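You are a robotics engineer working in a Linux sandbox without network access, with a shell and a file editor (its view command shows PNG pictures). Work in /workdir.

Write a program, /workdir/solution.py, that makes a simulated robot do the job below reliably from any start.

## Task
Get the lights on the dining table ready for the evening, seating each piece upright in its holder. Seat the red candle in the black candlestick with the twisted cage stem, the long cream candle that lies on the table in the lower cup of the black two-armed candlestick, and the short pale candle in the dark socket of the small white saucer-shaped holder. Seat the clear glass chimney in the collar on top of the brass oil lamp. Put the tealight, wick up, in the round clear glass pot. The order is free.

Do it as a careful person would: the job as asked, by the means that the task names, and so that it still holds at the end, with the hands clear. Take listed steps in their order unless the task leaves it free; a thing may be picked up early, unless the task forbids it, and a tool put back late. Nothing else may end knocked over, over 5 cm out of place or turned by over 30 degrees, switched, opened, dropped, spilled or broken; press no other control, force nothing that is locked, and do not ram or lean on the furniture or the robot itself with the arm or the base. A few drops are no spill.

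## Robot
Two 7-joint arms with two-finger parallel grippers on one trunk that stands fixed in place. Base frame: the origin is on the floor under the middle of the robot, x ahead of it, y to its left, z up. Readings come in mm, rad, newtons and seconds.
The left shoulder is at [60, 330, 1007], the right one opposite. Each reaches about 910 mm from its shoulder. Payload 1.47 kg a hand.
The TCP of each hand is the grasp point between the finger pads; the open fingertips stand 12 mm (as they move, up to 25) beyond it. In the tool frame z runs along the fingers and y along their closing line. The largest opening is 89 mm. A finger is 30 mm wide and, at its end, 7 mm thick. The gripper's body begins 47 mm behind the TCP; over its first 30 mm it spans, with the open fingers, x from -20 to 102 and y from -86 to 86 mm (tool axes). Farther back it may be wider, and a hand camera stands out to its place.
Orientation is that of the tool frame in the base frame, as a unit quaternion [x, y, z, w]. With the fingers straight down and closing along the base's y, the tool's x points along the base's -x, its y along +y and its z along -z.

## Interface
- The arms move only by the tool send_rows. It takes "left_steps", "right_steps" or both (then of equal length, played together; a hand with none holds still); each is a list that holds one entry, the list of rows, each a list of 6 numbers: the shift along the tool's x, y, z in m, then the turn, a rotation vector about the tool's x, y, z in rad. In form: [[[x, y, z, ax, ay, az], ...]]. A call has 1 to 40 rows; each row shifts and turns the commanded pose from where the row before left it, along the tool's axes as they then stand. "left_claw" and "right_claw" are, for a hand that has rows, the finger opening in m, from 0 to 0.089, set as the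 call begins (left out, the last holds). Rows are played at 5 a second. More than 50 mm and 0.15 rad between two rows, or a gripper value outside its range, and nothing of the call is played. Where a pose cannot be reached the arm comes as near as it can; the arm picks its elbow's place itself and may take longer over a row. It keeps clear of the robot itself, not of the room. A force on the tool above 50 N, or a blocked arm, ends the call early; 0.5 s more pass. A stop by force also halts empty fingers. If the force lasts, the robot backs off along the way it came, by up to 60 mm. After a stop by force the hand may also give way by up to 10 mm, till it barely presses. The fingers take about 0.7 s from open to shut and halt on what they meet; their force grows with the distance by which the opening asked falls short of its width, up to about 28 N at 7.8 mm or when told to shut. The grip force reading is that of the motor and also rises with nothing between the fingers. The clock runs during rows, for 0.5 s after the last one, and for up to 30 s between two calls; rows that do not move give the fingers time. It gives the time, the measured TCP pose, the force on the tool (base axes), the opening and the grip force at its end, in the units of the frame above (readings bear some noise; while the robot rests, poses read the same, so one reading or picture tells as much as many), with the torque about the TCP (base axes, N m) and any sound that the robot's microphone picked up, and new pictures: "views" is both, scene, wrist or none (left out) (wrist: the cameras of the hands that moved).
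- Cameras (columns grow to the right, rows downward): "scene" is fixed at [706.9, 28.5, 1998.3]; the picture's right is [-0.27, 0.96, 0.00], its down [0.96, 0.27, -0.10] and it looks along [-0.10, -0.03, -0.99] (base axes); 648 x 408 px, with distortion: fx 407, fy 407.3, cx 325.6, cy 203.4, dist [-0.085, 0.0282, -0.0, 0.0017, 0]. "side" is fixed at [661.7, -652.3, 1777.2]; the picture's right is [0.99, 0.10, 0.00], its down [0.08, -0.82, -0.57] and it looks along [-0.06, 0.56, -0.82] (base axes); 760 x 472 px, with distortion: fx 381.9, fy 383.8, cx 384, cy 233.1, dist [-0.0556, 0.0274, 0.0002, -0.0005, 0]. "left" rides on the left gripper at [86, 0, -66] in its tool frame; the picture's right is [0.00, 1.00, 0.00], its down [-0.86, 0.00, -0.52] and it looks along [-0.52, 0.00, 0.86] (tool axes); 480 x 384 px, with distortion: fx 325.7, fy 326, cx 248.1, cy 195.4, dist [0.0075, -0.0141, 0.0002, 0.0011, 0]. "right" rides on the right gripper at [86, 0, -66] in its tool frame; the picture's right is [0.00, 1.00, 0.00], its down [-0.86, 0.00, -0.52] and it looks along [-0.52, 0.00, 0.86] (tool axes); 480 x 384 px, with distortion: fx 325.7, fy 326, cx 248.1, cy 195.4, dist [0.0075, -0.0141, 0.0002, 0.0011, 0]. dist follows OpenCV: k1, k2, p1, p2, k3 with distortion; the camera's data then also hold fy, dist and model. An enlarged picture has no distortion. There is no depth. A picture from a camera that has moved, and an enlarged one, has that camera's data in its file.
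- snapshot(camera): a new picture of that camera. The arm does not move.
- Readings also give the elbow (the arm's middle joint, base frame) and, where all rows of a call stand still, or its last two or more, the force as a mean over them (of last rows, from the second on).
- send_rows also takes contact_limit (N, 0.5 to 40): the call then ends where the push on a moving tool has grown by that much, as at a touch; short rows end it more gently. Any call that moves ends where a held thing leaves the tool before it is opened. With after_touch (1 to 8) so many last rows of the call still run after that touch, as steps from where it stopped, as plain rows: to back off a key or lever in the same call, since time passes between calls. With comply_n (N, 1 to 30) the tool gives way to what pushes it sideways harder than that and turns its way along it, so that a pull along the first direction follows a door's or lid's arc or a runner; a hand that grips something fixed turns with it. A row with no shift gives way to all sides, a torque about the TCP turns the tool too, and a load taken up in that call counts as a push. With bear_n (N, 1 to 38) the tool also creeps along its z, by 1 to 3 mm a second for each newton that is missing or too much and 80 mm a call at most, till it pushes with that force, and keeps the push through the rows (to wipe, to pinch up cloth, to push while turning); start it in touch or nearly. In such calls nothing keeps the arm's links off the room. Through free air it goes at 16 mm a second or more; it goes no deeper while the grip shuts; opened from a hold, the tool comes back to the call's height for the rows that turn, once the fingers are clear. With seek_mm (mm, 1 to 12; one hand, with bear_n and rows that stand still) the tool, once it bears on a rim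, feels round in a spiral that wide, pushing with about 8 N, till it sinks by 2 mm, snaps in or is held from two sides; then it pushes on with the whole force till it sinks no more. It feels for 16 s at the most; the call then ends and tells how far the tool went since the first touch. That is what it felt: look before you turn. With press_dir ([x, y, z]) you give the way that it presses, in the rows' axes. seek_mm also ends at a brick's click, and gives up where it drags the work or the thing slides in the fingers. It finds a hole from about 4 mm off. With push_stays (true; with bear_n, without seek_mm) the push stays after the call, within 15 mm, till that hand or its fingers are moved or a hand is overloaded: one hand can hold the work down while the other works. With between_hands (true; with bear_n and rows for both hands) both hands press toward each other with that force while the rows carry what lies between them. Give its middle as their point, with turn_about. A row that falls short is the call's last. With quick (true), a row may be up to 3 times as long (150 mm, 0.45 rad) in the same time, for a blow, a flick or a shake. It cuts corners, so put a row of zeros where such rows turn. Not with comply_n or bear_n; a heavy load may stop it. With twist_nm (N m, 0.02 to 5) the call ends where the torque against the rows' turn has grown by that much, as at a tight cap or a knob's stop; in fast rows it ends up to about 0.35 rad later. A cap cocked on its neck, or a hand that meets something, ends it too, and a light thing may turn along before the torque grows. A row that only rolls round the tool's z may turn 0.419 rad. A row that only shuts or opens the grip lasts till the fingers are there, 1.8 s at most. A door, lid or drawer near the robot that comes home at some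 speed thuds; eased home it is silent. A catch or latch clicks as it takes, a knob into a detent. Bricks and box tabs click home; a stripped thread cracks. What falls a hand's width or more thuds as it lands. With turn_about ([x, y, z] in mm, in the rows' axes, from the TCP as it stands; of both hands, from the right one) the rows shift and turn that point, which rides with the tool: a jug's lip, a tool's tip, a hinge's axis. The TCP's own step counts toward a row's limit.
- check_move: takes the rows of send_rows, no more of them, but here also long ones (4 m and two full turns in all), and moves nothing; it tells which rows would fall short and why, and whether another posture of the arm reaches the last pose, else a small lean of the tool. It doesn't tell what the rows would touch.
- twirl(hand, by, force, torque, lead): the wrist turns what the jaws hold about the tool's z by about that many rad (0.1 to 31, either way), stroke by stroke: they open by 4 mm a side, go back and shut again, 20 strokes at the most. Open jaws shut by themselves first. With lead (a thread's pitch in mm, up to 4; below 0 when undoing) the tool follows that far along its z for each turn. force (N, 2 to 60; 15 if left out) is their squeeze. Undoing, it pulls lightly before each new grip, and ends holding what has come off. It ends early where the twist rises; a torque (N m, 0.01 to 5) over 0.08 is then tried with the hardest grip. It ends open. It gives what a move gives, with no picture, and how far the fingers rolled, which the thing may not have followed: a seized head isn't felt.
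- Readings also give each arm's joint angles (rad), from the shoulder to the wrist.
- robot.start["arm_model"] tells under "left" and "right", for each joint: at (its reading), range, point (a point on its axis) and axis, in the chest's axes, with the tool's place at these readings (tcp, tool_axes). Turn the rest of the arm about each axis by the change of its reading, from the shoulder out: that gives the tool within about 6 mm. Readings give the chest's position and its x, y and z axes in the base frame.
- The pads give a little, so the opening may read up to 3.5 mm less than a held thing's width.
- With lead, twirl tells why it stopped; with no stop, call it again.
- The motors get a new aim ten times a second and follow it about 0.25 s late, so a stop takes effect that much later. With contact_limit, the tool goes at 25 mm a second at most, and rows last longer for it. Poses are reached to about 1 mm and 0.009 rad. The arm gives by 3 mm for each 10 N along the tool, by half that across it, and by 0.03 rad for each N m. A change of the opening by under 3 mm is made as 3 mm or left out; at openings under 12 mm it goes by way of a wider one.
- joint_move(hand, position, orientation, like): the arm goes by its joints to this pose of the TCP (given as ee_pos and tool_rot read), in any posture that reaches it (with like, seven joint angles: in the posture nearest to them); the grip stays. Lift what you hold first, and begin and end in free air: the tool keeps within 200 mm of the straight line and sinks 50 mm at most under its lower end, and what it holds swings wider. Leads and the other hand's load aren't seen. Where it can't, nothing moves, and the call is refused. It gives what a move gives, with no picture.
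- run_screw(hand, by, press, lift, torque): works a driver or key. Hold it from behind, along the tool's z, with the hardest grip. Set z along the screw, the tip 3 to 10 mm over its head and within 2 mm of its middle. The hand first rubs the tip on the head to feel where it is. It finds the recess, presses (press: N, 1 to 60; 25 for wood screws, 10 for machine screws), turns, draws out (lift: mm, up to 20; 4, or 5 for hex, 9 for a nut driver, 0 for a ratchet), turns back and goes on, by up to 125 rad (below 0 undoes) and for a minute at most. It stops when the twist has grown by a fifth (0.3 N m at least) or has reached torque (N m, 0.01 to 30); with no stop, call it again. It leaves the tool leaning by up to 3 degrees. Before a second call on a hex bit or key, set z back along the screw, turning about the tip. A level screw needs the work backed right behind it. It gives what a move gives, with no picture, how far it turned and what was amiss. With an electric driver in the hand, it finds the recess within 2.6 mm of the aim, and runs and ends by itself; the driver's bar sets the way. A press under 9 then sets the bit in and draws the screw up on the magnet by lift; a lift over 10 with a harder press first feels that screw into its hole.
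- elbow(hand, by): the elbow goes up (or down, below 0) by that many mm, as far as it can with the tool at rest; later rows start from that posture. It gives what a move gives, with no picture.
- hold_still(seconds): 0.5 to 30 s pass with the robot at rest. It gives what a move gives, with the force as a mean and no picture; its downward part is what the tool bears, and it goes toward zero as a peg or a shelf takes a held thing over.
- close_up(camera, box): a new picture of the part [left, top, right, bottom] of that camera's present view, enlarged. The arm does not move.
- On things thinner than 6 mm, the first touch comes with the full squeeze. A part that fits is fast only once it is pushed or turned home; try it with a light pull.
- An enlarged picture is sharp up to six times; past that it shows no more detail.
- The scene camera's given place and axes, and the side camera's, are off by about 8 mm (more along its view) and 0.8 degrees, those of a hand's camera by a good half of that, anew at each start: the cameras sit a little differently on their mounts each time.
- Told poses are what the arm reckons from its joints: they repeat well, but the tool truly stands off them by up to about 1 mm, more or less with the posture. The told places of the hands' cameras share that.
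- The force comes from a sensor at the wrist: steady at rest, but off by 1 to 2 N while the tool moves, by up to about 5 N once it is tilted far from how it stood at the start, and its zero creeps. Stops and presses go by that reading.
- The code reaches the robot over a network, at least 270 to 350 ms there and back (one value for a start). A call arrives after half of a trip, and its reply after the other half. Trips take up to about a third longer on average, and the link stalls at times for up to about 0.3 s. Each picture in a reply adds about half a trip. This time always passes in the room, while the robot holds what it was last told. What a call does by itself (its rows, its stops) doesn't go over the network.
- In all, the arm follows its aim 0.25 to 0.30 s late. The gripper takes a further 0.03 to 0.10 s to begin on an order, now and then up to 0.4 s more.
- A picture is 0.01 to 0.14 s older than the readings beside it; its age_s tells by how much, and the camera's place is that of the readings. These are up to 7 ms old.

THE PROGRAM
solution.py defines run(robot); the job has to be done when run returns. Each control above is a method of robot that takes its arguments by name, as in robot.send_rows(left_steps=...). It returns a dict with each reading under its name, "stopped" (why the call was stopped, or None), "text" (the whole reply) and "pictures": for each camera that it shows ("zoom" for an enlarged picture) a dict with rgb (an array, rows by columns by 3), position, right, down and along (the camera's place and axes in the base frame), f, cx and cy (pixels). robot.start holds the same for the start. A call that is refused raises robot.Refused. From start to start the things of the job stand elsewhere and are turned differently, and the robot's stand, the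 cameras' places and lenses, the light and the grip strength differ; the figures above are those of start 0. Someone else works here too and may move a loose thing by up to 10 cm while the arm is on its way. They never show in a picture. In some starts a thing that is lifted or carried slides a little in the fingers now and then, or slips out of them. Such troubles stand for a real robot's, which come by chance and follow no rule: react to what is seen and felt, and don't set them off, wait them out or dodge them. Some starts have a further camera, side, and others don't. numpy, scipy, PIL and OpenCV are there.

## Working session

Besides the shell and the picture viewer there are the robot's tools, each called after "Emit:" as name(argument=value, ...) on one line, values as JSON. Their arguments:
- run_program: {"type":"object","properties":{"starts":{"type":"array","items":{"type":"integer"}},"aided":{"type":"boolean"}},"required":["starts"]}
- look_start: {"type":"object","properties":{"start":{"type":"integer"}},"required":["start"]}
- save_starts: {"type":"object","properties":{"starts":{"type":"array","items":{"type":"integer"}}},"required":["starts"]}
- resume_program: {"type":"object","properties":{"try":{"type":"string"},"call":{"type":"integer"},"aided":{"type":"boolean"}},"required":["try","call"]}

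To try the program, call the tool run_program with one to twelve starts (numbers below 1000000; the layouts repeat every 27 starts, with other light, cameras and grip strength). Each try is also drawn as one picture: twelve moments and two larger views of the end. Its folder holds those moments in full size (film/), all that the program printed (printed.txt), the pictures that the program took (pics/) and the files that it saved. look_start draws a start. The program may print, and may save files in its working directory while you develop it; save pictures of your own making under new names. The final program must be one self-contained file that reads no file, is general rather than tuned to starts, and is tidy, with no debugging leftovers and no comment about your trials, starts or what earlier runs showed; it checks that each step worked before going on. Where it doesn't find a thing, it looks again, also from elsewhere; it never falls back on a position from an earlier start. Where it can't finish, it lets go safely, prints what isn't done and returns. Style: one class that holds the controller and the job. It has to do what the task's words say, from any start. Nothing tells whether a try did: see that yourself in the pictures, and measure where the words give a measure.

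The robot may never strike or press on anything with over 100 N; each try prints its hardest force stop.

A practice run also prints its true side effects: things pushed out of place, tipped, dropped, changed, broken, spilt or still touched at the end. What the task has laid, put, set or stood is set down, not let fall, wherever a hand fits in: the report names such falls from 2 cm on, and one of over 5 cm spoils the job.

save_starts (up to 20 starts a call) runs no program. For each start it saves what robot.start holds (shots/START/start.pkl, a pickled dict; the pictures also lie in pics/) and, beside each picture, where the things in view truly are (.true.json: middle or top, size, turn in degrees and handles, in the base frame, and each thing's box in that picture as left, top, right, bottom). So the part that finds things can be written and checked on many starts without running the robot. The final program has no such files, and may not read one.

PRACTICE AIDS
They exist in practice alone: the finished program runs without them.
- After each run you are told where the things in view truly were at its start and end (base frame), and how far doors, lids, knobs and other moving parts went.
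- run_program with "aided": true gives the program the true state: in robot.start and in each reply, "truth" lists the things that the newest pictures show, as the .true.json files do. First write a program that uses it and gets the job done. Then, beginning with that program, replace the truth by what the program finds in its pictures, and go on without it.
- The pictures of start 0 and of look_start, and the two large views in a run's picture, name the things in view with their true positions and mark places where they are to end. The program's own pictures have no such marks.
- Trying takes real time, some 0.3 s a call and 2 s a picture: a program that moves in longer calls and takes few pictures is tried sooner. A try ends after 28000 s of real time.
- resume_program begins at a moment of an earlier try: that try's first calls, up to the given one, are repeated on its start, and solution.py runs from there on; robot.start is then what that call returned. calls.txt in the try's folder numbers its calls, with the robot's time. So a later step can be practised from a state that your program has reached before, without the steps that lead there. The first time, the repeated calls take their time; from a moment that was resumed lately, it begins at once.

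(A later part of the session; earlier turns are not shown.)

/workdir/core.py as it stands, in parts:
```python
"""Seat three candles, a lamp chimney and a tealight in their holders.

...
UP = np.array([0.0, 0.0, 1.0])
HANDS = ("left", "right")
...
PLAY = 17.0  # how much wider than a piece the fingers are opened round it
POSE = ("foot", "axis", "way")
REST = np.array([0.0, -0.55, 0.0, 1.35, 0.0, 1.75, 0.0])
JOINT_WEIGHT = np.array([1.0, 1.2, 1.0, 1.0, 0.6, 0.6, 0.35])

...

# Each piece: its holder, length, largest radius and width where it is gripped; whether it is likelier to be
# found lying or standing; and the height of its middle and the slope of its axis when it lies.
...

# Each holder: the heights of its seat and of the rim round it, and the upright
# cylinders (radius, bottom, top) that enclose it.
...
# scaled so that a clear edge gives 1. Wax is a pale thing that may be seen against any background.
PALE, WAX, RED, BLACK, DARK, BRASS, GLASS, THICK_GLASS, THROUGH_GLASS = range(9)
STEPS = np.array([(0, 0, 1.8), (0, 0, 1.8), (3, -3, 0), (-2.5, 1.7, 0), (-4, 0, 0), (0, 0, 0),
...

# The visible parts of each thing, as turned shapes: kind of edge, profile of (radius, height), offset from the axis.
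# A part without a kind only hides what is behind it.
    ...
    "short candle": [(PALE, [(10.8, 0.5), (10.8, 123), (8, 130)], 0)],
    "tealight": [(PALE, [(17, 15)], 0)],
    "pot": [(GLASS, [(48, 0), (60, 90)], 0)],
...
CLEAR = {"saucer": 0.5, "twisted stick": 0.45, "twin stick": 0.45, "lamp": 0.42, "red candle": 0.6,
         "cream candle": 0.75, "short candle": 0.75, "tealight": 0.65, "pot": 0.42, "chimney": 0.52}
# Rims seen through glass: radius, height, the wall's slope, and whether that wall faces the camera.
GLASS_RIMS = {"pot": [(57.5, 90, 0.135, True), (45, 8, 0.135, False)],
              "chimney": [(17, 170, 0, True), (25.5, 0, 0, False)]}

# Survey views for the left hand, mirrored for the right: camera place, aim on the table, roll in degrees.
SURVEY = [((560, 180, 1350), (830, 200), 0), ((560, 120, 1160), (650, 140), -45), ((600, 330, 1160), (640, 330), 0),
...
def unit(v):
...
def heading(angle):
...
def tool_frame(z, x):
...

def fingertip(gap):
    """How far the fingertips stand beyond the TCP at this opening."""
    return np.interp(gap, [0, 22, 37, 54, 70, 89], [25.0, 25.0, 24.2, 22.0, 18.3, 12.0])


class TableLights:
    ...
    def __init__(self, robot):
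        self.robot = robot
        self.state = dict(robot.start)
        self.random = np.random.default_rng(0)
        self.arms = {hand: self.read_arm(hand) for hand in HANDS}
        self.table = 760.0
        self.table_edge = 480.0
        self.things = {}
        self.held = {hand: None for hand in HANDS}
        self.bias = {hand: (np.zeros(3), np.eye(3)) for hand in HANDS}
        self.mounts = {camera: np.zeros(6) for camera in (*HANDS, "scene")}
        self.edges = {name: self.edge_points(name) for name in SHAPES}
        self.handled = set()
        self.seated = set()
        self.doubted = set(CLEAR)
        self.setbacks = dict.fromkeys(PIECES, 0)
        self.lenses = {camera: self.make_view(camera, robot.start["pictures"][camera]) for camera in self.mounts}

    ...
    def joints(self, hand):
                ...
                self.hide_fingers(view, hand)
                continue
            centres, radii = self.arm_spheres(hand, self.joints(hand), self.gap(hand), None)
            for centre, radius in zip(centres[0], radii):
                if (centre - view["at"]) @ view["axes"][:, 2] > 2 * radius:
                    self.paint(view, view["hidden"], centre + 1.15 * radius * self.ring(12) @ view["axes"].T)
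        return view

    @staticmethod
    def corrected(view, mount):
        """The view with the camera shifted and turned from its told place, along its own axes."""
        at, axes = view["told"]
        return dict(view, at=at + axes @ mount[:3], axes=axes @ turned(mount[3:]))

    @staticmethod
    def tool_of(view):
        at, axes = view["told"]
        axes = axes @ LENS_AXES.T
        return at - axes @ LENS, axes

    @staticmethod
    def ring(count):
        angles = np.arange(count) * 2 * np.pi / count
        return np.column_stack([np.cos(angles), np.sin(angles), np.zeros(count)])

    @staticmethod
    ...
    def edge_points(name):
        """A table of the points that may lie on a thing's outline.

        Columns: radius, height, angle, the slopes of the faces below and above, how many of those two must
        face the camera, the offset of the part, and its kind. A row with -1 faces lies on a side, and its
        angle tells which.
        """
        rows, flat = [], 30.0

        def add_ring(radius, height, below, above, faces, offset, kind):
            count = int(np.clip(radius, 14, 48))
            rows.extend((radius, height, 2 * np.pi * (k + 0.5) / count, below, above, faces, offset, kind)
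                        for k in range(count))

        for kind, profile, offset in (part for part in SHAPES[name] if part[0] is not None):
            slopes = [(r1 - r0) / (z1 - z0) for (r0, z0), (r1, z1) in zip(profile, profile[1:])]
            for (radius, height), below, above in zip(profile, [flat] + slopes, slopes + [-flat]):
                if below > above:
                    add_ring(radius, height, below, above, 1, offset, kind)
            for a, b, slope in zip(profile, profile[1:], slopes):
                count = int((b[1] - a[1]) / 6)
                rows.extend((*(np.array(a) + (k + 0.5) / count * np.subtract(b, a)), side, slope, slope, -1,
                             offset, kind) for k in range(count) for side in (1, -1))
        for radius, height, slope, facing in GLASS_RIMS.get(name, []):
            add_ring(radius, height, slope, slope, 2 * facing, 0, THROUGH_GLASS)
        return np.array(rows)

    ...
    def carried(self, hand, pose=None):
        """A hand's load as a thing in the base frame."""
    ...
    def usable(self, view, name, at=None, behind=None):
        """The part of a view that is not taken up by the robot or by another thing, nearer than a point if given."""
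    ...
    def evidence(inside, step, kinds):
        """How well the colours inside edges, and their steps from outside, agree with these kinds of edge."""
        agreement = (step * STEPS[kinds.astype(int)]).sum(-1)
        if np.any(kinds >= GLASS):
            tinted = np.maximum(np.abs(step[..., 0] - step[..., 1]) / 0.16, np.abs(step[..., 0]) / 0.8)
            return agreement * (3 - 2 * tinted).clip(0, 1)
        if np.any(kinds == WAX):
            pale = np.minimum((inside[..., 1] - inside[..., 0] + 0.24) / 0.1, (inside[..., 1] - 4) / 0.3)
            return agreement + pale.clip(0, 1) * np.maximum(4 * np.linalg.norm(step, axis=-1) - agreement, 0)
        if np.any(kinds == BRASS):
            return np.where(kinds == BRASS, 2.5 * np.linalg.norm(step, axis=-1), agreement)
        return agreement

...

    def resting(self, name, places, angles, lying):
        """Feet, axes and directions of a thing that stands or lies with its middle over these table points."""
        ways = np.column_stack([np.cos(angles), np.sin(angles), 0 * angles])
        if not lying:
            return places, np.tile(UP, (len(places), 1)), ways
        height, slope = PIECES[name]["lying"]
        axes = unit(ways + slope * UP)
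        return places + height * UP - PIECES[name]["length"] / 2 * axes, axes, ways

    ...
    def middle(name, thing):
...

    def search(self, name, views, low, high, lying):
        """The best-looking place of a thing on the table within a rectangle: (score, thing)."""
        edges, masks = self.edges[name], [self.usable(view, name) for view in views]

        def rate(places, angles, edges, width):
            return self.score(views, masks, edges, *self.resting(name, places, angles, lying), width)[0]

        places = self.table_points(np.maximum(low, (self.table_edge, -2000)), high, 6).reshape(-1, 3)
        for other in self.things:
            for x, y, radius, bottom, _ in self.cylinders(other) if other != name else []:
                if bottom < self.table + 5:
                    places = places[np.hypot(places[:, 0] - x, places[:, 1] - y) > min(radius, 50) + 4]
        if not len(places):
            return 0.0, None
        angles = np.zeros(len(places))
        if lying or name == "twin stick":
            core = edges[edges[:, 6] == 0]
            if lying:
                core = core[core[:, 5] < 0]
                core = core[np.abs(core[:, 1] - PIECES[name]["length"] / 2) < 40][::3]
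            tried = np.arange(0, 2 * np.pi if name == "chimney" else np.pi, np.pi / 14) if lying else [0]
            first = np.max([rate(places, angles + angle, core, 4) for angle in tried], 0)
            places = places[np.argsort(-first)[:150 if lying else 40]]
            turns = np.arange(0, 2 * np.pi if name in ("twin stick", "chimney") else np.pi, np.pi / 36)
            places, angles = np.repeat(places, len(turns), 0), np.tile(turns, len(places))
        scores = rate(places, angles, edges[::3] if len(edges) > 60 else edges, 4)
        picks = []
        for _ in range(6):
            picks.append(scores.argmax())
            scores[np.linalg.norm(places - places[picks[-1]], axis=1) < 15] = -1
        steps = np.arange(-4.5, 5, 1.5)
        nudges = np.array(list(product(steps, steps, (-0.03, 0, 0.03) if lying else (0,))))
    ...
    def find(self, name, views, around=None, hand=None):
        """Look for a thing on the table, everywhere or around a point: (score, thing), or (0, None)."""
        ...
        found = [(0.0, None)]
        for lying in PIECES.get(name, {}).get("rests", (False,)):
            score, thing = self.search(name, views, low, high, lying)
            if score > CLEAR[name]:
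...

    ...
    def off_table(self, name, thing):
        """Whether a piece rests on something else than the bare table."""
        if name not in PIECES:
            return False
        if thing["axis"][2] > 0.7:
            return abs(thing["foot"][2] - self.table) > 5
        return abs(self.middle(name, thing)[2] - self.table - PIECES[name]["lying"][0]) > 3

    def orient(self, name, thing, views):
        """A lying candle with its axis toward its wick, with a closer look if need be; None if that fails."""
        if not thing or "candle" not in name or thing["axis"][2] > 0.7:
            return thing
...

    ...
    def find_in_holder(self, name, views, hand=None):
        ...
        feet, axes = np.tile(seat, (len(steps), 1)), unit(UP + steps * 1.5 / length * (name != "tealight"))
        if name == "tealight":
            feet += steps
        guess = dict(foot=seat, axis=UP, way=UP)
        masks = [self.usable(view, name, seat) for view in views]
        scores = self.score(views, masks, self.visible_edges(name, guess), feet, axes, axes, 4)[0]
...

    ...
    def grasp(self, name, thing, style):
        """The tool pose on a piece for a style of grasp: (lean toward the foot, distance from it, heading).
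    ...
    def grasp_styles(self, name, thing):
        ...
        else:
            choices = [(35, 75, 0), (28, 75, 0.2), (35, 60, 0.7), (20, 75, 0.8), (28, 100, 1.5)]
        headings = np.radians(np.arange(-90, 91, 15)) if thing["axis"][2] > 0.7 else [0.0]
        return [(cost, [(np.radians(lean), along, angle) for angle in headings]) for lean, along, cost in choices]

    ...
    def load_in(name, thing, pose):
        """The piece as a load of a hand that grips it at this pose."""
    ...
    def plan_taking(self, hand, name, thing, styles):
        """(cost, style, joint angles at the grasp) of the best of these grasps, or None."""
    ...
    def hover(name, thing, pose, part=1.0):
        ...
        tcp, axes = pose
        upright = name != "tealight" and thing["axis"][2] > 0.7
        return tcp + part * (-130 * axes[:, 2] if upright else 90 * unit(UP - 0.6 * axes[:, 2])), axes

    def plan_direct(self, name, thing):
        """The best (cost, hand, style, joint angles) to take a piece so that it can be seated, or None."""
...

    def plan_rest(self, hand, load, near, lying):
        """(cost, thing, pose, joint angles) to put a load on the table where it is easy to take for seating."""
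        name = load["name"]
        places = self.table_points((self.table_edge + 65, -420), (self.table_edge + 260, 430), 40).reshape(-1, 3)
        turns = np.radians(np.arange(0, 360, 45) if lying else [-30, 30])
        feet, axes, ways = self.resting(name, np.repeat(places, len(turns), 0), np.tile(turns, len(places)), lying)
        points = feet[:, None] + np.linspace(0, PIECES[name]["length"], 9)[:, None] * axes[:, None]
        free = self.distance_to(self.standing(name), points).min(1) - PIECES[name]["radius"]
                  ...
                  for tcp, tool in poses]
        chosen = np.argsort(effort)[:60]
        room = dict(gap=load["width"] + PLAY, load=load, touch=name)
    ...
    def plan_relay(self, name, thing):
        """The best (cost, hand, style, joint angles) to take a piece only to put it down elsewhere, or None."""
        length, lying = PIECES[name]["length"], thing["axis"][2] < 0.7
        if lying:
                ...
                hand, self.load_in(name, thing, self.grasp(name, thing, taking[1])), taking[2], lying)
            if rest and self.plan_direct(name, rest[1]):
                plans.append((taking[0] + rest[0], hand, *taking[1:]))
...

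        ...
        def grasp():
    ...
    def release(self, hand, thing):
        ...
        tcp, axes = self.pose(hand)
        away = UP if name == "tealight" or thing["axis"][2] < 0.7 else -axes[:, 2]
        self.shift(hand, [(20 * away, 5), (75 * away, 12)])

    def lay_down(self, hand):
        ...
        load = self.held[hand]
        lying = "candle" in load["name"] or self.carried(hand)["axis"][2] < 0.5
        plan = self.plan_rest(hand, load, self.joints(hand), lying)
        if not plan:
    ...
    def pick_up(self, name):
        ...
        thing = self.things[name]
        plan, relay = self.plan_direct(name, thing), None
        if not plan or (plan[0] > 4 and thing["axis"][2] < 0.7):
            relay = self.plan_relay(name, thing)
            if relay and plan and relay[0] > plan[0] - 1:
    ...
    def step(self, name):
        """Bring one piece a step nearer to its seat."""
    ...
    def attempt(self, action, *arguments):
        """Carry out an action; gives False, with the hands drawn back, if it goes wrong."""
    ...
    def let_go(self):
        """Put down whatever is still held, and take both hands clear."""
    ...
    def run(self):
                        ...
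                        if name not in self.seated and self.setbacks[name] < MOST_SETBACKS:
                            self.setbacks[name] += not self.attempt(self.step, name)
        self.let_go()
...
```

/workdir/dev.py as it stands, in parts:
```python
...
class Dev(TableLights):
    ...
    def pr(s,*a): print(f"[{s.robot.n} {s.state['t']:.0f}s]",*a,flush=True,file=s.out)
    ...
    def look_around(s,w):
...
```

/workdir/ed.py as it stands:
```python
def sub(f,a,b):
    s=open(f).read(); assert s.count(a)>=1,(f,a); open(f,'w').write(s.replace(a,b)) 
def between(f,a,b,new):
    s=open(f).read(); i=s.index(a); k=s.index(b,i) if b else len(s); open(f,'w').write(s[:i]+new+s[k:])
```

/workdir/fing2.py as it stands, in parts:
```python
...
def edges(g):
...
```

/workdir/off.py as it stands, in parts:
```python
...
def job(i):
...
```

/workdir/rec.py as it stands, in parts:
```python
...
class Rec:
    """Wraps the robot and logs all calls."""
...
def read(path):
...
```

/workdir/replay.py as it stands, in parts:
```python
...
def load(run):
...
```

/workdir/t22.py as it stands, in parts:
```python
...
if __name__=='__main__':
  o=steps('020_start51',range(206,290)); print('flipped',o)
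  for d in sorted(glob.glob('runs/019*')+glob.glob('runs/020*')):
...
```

```bash
cd /workdir && cp core.py core_v20.py && cat > e1.py <<'E'
from ed import *
H='src/0head.py'
sub(H,'''POSE = ("foot", "axis", "way")
''','''POSE = ("foot", "axis", "way")
STANDING, LYING, UPTURNED = 1, 0, -1
''')
between(H,'# Each piece: its holder','# Each holder:','''# Each piece: its holder, length, largest radius and width where it is gripped; the ways in which it can rest,
# the likeliest first; and the height of its middle and the slope of its axis when it lies.
CANDLE = dict(radius=11.0, width=22.0, rests=(LYING, STANDING), lying=(11.0, 0.0))
PIECES = {
    "chimney": dict(holder="lamp", length=170.0, radius=35.0, width=46.0, rests=(STANDING, LYING), lying=(30.0, -0.12)),
    "short candle": dict(CANDLE, holder="saucer", length=130.0),
    "red candle": dict(CANDLE, holder="twisted stick", length=200.0),
    "cream candle": dict(CANDLE, holder="twin stick", length=200.0),
    "tealight": dict(holder="pot", length=15.0, radius=18.5, width=37.0, rests=(STANDING, UPTURNED, LYING),
                     lying=(18.5, 0.0)),
}

''')
between(H,'PALE, WAX, RED','# The visible parts','''PALE, WAX, BRIGHT, METAL, RED, BLACK, DARK, BRASS, GLASS, THICK_GLASS, THROUGH_GLASS = range(11)
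STEPS = np.array([(0, 0, 1.8), (0, 0, 1.8), (0, 2.2, 0), (-2.2, 0, 2.2), (3, -3, 0), (-2.5, 1.7, 0), (-4, 0, 0),
                  (0, 0, 0), (-11, 0, 0), (-5, 0, 0), (11, 0, 0)], np.float32)

''')
sub(H,'''"tealight": [(PALE, [(17, 15)], 0)],''','''"tealight": [(None, [(17.5, 0), (17.5, 15)], 0)],''')
between(H,'# Rims seen through glass','# Survey views','''# Further rims: kind, radius, height, the slope of the face beside it, and whether that face is toward the camera.
RIMS = {"pot": [(THROUGH_GLASS, 57.5, 90, 0.135, True), (THROUGH_GLASS, 45, 8, 0.135, False)],
        "chimney": [(THROUGH_GLASS, 17, 170, 0, True), (THROUGH_GLASS, 25.5, 0, 0, False)],
        "tealight": [(BRIGHT, 17, 15, -4, True), (METAL, 18, 0, 4, True)]}

''')
sub(H,'''def fingertip(gap):''','''def rest_of(thing):
    rise = thing["axis"][2]
    return STANDING if rise > 0.7 else UPTURNED if rise < -0.7 else LYING


def fingertip(gap):''')
F='src/3c_find.py'
sub(F,'''        for radius, height, slope, facing in GLASS_RIMS.get(name, []):
            add_ring(radius, height, slope, slope, 2 * facing, 0, THROUGH_GLASS)''','''        for kind, radius, height, slope, facing in RIMS.get(name, []):
            add_ring(radius, height, slope, slope, 2 * facing, 0, kind)''')
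sub(F,'''        if np.any(kinds == BRASS):''','''        if np.any(kinds == METAL):
            return agreement * np.where(kinds == METAL, (3 - 4 * step[..., 1]).clip(0, 1), 1)
        if np.any(kinds == BRASS):''')
between(F,'    def resting(','    @staticmethod\n    def middle','''    @staticmethod
    def resting(name, places, angles, rest):
        """Feet, axes and directions of a thing that rests with its middle over these table points."""
        ways = np.column_stack([np.cos(angles), np.sin(angles), 0 * angles])
        half = PIECES.get(name, {}).get("length", 0) / 2
        height, slope = PIECES[name]["lying"] if rest == LYING else (half, rest)
        axes = unit(ways * (rest == LYING) + slope * UP)
        return places + height * UP - half * axes, axes, ways

''')
sub(F,'def search(self, name, views, low, high, lying):','def search(self, name, views, low, high, rest):')
sub(F,'''        edges, masks = self.edges[name], [self.usable(view, name) for view in views]

        def rate(''','''        edges, masks, lying = self.edges[name], [self.usable(view, name) for view in views], rest == LYING

        def rate(''')
sub(F,'self.resting(name, places, angles, lying)','self.resting(name, places, angles, rest)')
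between(F,'''            core = edges[edges[:, 6] == 0]''','''            places, angles = np.repeat(places, len(turns)''','''            core, period = edges[edges[:, 6] == 0], np.pi if "candle" in name else 2 * np.pi
            if lying:
                core = core[np.abs(core[:, 1] - PIECES[name]["length"] / 2) < 40][::3]
            tried = np.arange(0, period, np.pi / 14) if lying else [0]
            first = np.max([rate(places, angles + angle, core, 4) for angle in tried], 0)
            places = places[np.argsort(-first)[:150 if lying else 40]]
            turns = np.arange(0, period, np.pi / 36)
''')
sub(F,'''        for lying in PIECES.get(name, {}).get("rests", (False,)):
            score, thing = self.search(name, views, low, high, lying)''','''        for rest in PIECES.get(name, {}).get("rests", (STANDING,)):
            score, thing = self.search(name, views, low, high, rest)''')
between(F,'''        if name not in PIECES:
            return False
        if thing["axis"][2] > 0.7:''','    def orient(','''        if name not in PIECES:
            return False
        height = PIECES[name]["lying"][0] if rest_of(thing) == LYING else PIECES[name]["length"] / 2
        return abs(self.middle(name, thing)[2] - self.table - height) > 3

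''')
sub(F,'''"candle" not in name or thing["axis"][2] > 0.7''','''"candle" not in name or rest_of(thing) != LYING''')
P='src/4plan.py'
sub(P,'''        if name == "tealight":
            axes = tool_frame(np.cos(lean) * heading(angle) - np.sin(lean) * UP, UP + heading(angle))
            return foot + along * UP - axes @ [-11, 0, fingertip(37)], axes
        inward, camera_side = (heading(angle), -axis) if axis[2] > 0.7 else (-UP, -np.cos(angle) * axis)''','''        lying = rest_of(thing) == LYING
        if name == "tealight" and not lying:
            axes = tool_frame(np.cos(lean) * heading(angle) - np.sin(lean) * UP, UP + heading(angle))
            return self.middle(name, thing) + (along - 7.5) * UP - axes @ [-11, 0, fingertip(37)], axes
        inward, camera_side = (-UP, -np.cos(angle) * axis) if lying else (heading(angle), -axis)''')
sub(P,'''        if name == "tealight":
            choices =''','''        lying = rest_of(thing) == LYING
        if name == "tealight" and lying:
            return [(0, [(np.radians(33), 7.5, np.pi)])]
        if name == "tealight":
            choices =''')
sub(P,'''np.radians(np.arange(-90, 91, 15)) if thing["axis"][2] > 0.7 else [0.0]''','''[0.0] if lying else np.radians(np.arange(-90, 91, 15))''')
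sub(P,'''name != "tealight" and thing["axis"][2] > 0.7''','''name != "tealight" and rest_of(thing) == STANDING''')
sub(P,'''    def plan_rest(self, hand, load, near, lying):
        """(cost, thing, pose, joint angles) to put a load on the table where it is easy to take for seating."""
        name = load["name"]
''','''    def plan_rest(self, hand, load, near):
        """(cost, thing, pose, joint angles) to put a load on the table where it is easy to take for seating.

        Candles are laid down. Anything else is stood up if the fingers point toward its foot, else laid down.
        """
        name = load["name"]
        lying = "candle" in name or load["axis"][2] > -0.3
''')
sub(P,'''        feet, axes, ways = self.resting(name, np.repeat(places, len(turns), 0), np.tile(turns, len(places)), lying)''','''        feet, axes, ways = self.resting(name, np.repeat(places, len(turns), 0), np.tile(turns, len(places)),
                                        LYING if lying else STANDING)''')
sub(P,'np.argsort(effort)[:60]','np.argsort(effort)[:200]')
between(P,'''        length, lying = PIECES[name]["length"], thing''','''            if rest and self.plan_direct''','''        length, headings = PIECES[name]["length"], np.radians(np.arange(-120, 121, 8))
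        if rest_of(thing) == STANDING:
            styles = list(product(np.radians([22, 30, 40, 55, 70, 85]), [max(length - 35, 5)], headings))
        elif rest_of(thing) == UPTURNED:
            styles = list(product(np.radians([28, 33]), [6], headings))
        elif name == "tealight":
            styles = list(product(np.radians([25, 33, 40]), [length / 2], [np.pi]))
        else:
            alongs = [110, 140] if name == "chimney" else length * np.array([0.5, 0.33, 0.67, 0.16, 0.84])
            styles = [(lean, along, np.pi * (lean < 0))
                      for lean, along in product(np.radians([5, 20, 40, -5, -20, -40]), alongs)]
        plans = []
        for hand in HANDS:
            taking = self.plan_taking(hand, name, thing, styles)
            rest = taking and self.plan_rest(
                hand, self.load_in(name, thing, self.grasp(name, thing, taking[1])), taking[2])
''')
J='src/5job.py'
sub(J,'''name == "tealight" or thing["axis"][2] < 0.7''','''name == "tealight" or rest_of(thing) == LYING''')
sub(J,'''        lying = "candle" in load["name"] or self.carried(hand)["axis"][2] < 0.5
        plan = self.plan_rest(hand, load, self.joints(hand), lying)''','''        plan = self.plan_rest(hand, load, self.joints(hand))''')
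between(J,'''        plan, relay = self.plan_direct(name, thing), None''','''            relay = self.plan_relay''','''        upset = name == "tealight" and rest_of(thing) != STANDING
        plan, relay = None if upset else self.plan_direct(name, thing), None
        if not plan or (plan[0] > 4 and rest_of(thing) == LYING):
''')
sub(J,'''                            self.setbacks[name] += not self.attempt(self.step, name)''','''                            if not self.attempt(self.step, name):
                                self.setbacks[name] += 1''')
E
python3 e1.py && python3 build.py && grep -n '0\.7' core.py | cut -c1-140; cat > t23.py <<'E'
from replay import *
from core import *
import time
np.set_printoptions(precision=2,suppress=True,linewidth=200)
L,at,view=load('020_start51'); j=at(234)
vs=[view(i) for i in range(208,235) if L[i][2].get('pictures')]
for rest in (1,-1,0):
    t=time.time(); print(rest,j.search('tealight',vs,(j.table_edge,-600),(j.table_edge+500,560),rest),time.time()-t)
s,th=j.find('tealight',vs); print(s,th); j.things['tealight']=th
for k in range(3):
  t=time.time(); p=j.plan_relay('tealight',th); print(p,time.time()-t)
  r=j.plan_rest(p[1],j.load_in('tealight',th,j.grasp('tealight',th,p[2])),p[3]); print(r); th=j.things['tealight']=r[1]
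  if rest_of(th)==1: break
j=at(30); vs=[view(i) for i in range(1,31) if L[i][2].get('pictures')]; j.things=at(40).things; j.mounts=at(40).mounts; vs=[j.corrected(v,j.mounts[v['camera']]) for v in vs]
for rest in (1,-1,0):
    t=time.time(); print(rest,j.search('tealight',vs,(j.table_edge,-600),(j.table_edge+500,560),rest),time.time()-t)
E
python3 t23.py
```

```text
79:         "cream candle": 0.75, "short candle": 0.75, "tealight": 0.65, "pot": 0.42, "chimney": 0.52}
115:    return STANDING if rise > 0.7 else UPTURNED if rise < -0.7 else LYING
230:        links += [(shoulder + part * (elbow - shoulder), 70) for part in (0, 0.35, 0.7)]
308:                          for swing in (-0.7, 0.7) for roll in (-2.4, 0, 2.4)]
483:        rgb = cv2.GaussianBlur(picture["rgb"].astype(np.float32), (0, 0), 0.7)
601:            mount = least_squares(lambda m: np.r_[misfit(m), m / MOUNT_SPREAD * 0.7], mount, x_scale=MOUNT_SPREAD,
628:                if likeness.max() < 0.7 or min(row, column) < 1 or max(row, column) >= 2 * reach:
814:            near = np.flatnonzero((np.abs(ends / mask.shape[::-1] - 0.5) < 0.7).all(2).any(0))
1143:            if seen > 0.5 and score < 0.7 * CLEAR[name]:
1186:            results.append(((likeness(slide, righted, (0.7, 1.5)) - oddity(slide))[0], shares[1], slide[0], x[6:9]))
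1226:            choices = [(35, 75, 0), (28, 75, 0.2), (35, 60, 0.7), (20, 75, 0.8), (28, 100, 1.5)]
1422:        if not 0.7 * width < self.gap(hand) < width + 8:
1 (np.float64(0.35489550758810606), {'foot': array([1001.  , -555.  ,  760.49]), 'axis': array([0., 0., 1.]), 'way': array([1., 0., 0.])}) 1.9891295433044434
-1 (np.float64(0.7678066662379673), {'foot': array([ 689.  , -234.  ,  775.49]), 'axis': array([ 0.,  0., -1.]), 'way': array([1., 0., 0.])}) 1.9716293811798096
0 (np.float64(0.637933874130249), {'foot': array([ 507.51, -472.93,  778.99]), 'axis': array([1.  , 0.06, 0.  ]), 'way': array([1.  , 0.06, 0.  ])}) 20.03071665763855
0.8249437089950319 {'foot': array([ 688.72, -233.73,  775.49]), 'axis': array([ 0.,  0., -1.]), 'way': array([1., 0., 0.])}
(np.float64(3.1795307465593683), 'right', (np.float64(0.5759586531581288), 6, np.float64(0.13962634015954636)), array([ 0.12,  0.76,  0.06,  2.22,  0.05, -0.83, -0.06])) 3.01784086227417
(np.float64(1.9777049895908991), {'foot': array([ 583.  , -292.5 ,  778.99]), 'axis': array([-0., -1.,  0.]), 'way': array([-0., -1.,  0.])}, (array([ 583.  , -279.09,  793.3 ]), array([[ 0.  ,  1.  , -0.  ],
       [ 0.84, -0.  , -0.54],
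       [-0.54, -0.  , -0.84]])), array([ 0.3 ,  0.56, -0.01,  1.85, -0.65,  1.03, -0.85]))
(np.float64(3.5972645229879574), 'right', (np.float64(0.4363323129985824), 7.5, 3.141592653589793), array([-0.18,  0.48,  0.1 ,  1.97,  0.55,  0.82,  1.07])) 3.02378249168396
(np.float64(3.0251551676536614), {'foot': array([ 583.  , -220.  ,  760.49]), 'axis': array([0., 0., 1.]), 'way': array([ 0.87, -0.5 , -0.  ])}, (array([ 572.81, -214.11,  773.48]), array([[ 0.37, -0.5 ,  0.78],
       [-0.21, -0.87, -0.45],
       [ 0.91,  0.  , -0.42]])), array([ 0.53,  0.95,  0.18,  2.06,  1.23, -1.22, -0.2 ]))
1 (np.float64(0.9510770044406923), {'foot': array([ 582., -231.,  760.]), 'axis': array([0., 0., 1.]), 'way': array([1., 0., 0.])}) 1.7300820350646973
-1 (np.float64(0.38375850893416497), {'foot': array([658.5, 289.5, 775. ]), 'axis': array([ 0.,  0., -1.]), 'way': array([1., 0., 0.])}) 1.699359655380249
0 (np.float64(0.6025043828146798), {'foot': array([ 507.01, -471.43,  778.5 ]), 'axis': array([1.  , 0.06, 0.  ]), 'way': array([1.  , 0.06, 0.  ])}) 18.398560047149658
```

```bash
cd /workdir && cat >> dev.py <<'E'

class Flip(Dev):
    """Turns the tealight upside down, forgets it, and then does the tealight's part of the job."""
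    blind=False
    def relocate(s,n,views,hand=None): return False if s.blind else super().relocate(n,views,hand)
    def watch(s,views):
        if not s.blind: super().watch(views)
    def release(s,hand,thing):
        s.pr(' release at',s.middle('tealight',s.carried(hand)),s.carried(hand)['axis'],s.tru.get('tealight')); super().release(hand,thing); s.pr(' released',s.middle('tealight',thing),s.tru.get('tealight'))
    def run(s):
        s.look_around(CLEAR); s.blind=True
        t=s.things['tealight']; s.things['tealight']=dict(t,foot=t['foot']+15*UP,axis=-UP)
        for _ in range(2): s.attempt(s.step,'tealight')
        s.blind=False; s.things.pop('tealight'); s.doubted.add('tealight'); s.pr('---- flipped',s.tru['tealight'])
        for _ in range(8):
            if 'tealight' not in s.seated: s.attempt(s.step,'tealight')
        s.let_go(); print(s.seated,s.tru['tealight'])
def run(robot):
    Dev.tru={}; Dev.out=open('dev.txt','w'); globals()[open('/workdir/mode.txt').read().strip()](Rec(robot)).run()
E
echo Flip > mode.txt
```

```text
(no output)
```

Emit:
run_program(starts=[54,56,57,59], aided=true)

```text
start 54: the program ran to its end; ended at 566 s after 272 calls; force stops 0; side effects: tealight tipped; picture: runs/021_start54/film.png
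truly, at the start (base frame, mm): spare candle middle [580.0, -20.0, 770.0], turned 180.0 degrees; twisted candlestick socket top [860.0, 300.0, 995.0], turned 180.0 degrees; spare candle middle [660.0, -100.0, 770.0], turned 180.0 degrees; twin candlestick low socket top [834.0, 118.0, 1006.0], turned 180.0 degrees; candle middle [590.0, 345.0, 770.0], turned 180.0 degrees; chamberstick socket top [710.0, 240.0, 772.0], turned 120.0 degrees; lamp chimney middle [647.0, 130.0, 845.0], turned -56.0 degrees; lamp gallery top [740.0, 0.0, 900.0], turned 180.0 degrees; tealight middle [764.0, -450.0, 767.0], turned 3.0 degrees; glass pot top [862.0, -274.0, 768.0], turned 130.0 degrees
truly, at the end (base frame, mm): spare candle middle [580.0, -20.0, 770.0], turned 180.0 degrees; twisted candlestick socket top [860.0, 300.0, 995.0], turned 180.0 degrees; spare candle middle [660.0, -100.0, 770.0], turned 180.0 degrees; twin candlestick low socket top [834.0, 118.0, 1006.0], turned 180.0 degrees; candle middle [590.0, 345.0, 770.0], turned 180.0 degrees; chamberstick socket top [710.0, 240.0, 772.0], turned 120.0 degrees; lamp chimney middle [647.0, 130.0, 845.0], turned -56.0 degrees; lamp gallery top [740.0, 0.0, 900.0], turned 180.0 degrees; tealight middle [583.0, -342.0, 778.0], turned 0.0 degrees; glass pot top [862.0, -274.0, 768.0], turned 130.0 degrees
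truly, parts that move: lamp wick wheel turns from 0 (shut) to 90 (open) degrees: 0 at the start, 0 to 0 on the way, 0 at the end
Setback: the tealight slipped out of the fingers
Setback: the tealight is no longer where it was
Setback: the tealight is no longer where it was
set() (array([ 583., -342.,  778.]), 90, 0.0)

start 56: the program ran to its end; ended at 517 s after 244 calls; force stops 0; side effects: tealight tipped; picture: runs/021_start56/film.png
truly, at the start (base frame, mm): spare candle middle [580.0, -20.0, 770.0], turned -180.0 degrees; twisted candlestick socket top [860.0, 300.0, 995.0], turned -180.0 degrees; spare candle middle [660.0, -100.0, 770.0], turned -180.0 degrees; twin candlestick low socket top [834.0, 118.0, 1006.0], turned 180.0 degrees; candle middle [590.0, 345.0, 770.0], turned -180.0 degrees; chamberstick socket top [710.0, 240.0, 772.0], turned 120.0 degrees; lamp chimney middle [693.0, 115.0, 845.0], turned -134.0 degrees; lamp gallery top [740.0, 0.0, 900.0], turned 180.0 degrees; tealight middle [599.0, -286.0, 767.0], turned 179.0 degrees; glass pot top [801.0, -354.0, 768.0], turned 9.0 degrees
truly, at the end (base frame, mm): spare candle middle [580.0, -20.0, 770.0], turned -180.0 degrees; twisted candlestick socket top [860.0, 300.0, 995.0], turned -180.0 degrees; spare candle middle [660.0, -100.0, 770.0], turned -180.0 degrees; twin candlestick low socket top [834.0, 118.0, 1006.0], turned 180.0 degrees; candle middle [590.0, 345.0, 770.0], turned -180.0 degrees; chamberstick socket top [710.0, 240.0, 772.0], turned 120.0 degrees; lamp chimney middle [693.0, 115.0, 845.0], turned -134.0 degrees; lamp gallery top [740.0, 0.0, 900.0], turned 180.0 degrees; tealight middle [580.0, -300.0, 779.0], turned -179.0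 degrees; glass pot top [801.0, -354.0, 768.0], turned 9.0 degrees
truly, parts that move: lamp wick wheel turns from 0 (shut) to 90 (open) degrees: 0 at the start, 0 to 0 on the way, 0 at the end
Setback: the tealight is no longer where it was
Setback: not found: tealight
set() (array([ 580., -300.,  779.]), 90, -179.0)

start 57: the program ran to its end; ended at 393 s after 189 calls; force stops 0; side effects: none; picture: runs/021_start57/film.png
truly, at the start (base frame, mm): spare candle middle [630.0, 30.0, 770.0], turned 180.0 degrees; twisted candlestick socket top [910.0, 350.0, 995.0], turned 180.0 degrees; spare candle middle [710.0, -50.0, 770.0], turned 180.0 degrees; twin candlestick low socket top [884.0, 167.0, 1006.0], turned 180.0 degrees; candle middle [640.0, 395.0, 770.0], turned 180.0 degrees; chamberstick socket top [760.0, 290.0, 772.0], turned 120.0 degrees; lamp chimney middle [722.0, 174.0, 845.0], turned 99.0 degrees; lamp gallery top [790.0, 50.0, 900.0], turned 180.0 degrees; tealight middle [857.0, -319.0, 767.0], turned -141.0 degrees; glass pot top [860.0, -210.0, 768.0], turned 179.0 degrees
truly, at the end (base frame, mm): spare candle middle [630.0, 30.0, 770.0], turned 180.0 degrees; twisted candlestick socket top [910.0, 350.0, 995.0], turned 180.0 degrees; spare candle middle [710.0, -50.0, 770.0], turned 180.0 degrees; twin candlestick low socket top [884.0, 167.0, 1006.0], turned 180.0 degrees; candle middle [640.0, 395.0, 770.0], turned 180.0 degrees; chamberstick socket top [760.0, 290.0, 772.0], turned 120.0 degrees; lamp chimney middle [722.0, 174.0, 845.0], turned 99.0 degrees; lamp gallery top [790.0, 50.0, 900.0], turned 180.0 degrees; tealight middle [637.0, -300.0, 767.0], turned 170.0 degrees; glass pot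 top [860.0, -210.0, 768.0], turned 179.0 degrees
truly, parts that move: lamp wick wheel turns from 0 (shut) to 90 (open) degrees: 0 at the start, 0 to 0 on the way, 0 at the end
set() (array([ 637., -300.,  767.]), 0, 170.0)

start 59: the program ran to its end; ended at 377 s after 179 calls; force stops 0; side effects: tealight tipped; picture: runs/021_start59/film.png
truly, at the start (base frame, mm): spare candle middle [580.0, -20.0, 770.0], turned -180.0 degrees; twisted candlestick socket top [860.0, 300.0, 995.0], turned -180.0 degrees; spare candle middle [660.0, -100.0, 770.0], turned -180.0 degrees; twin candlestick low socket top [834.0, 118.0, 1006.0], turned 180.0 degrees; candle middle [590.0, 345.0, 770.0], turned -180.0 degrees; chamberstick socket top [710.0, 240.0, 772.0], turned 120.0 degrees; lamp chimney middle [557.0, 147.0, 845.0], turned -148.0 degrees; lamp gallery top [740.0, 0.0, 900.0], turned 180.0 degrees; tealight middle [715.0, -338.0, 767.0], turned 68.0 degrees; glass pot top [860.0, -372.0, 768.0], turned 170.0 degrees
truly, at the end (base frame, mm): spare candle middle [580.0, -20.0, 770.0], turned -180.0 degrees; twisted candlestick socket top [860.0, 300.0, 995.0], turned -180.0 degrees; spare candle middle [660.0, -100.0, 770.0], turned -180.0 degrees; twin candlestick low socket top [834.0, 118.0, 1006.0], turned 180.0 degrees; candle middle [590.0, 345.0, 770.0], turned -180.0 degrees; chamberstick socket top [710.0, 240.0, 772.0], turned 120.0 degrees; lamp chimney middle [557.0, 147.0, 845.0], turned -148.0 degrees; lamp gallery top [740.0, 0.0, 900.0], turned 180.0 degrees; tealight middle [585.0, -299.0, 779.0], turned 166.0 degrees; glass pot top [860.0, -372.0, 768.0], turned 170.0 degrees
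truly, parts that move: lamp wick wheel turns from 0 (shut) to 90 (open) degrees: 0 at the start, 0 to 0 on the way, 0 at the end
Setback: the tealight slipped out of the fingers
set() (array([ 585., -299.,  779.]), 90, 166.0)
```

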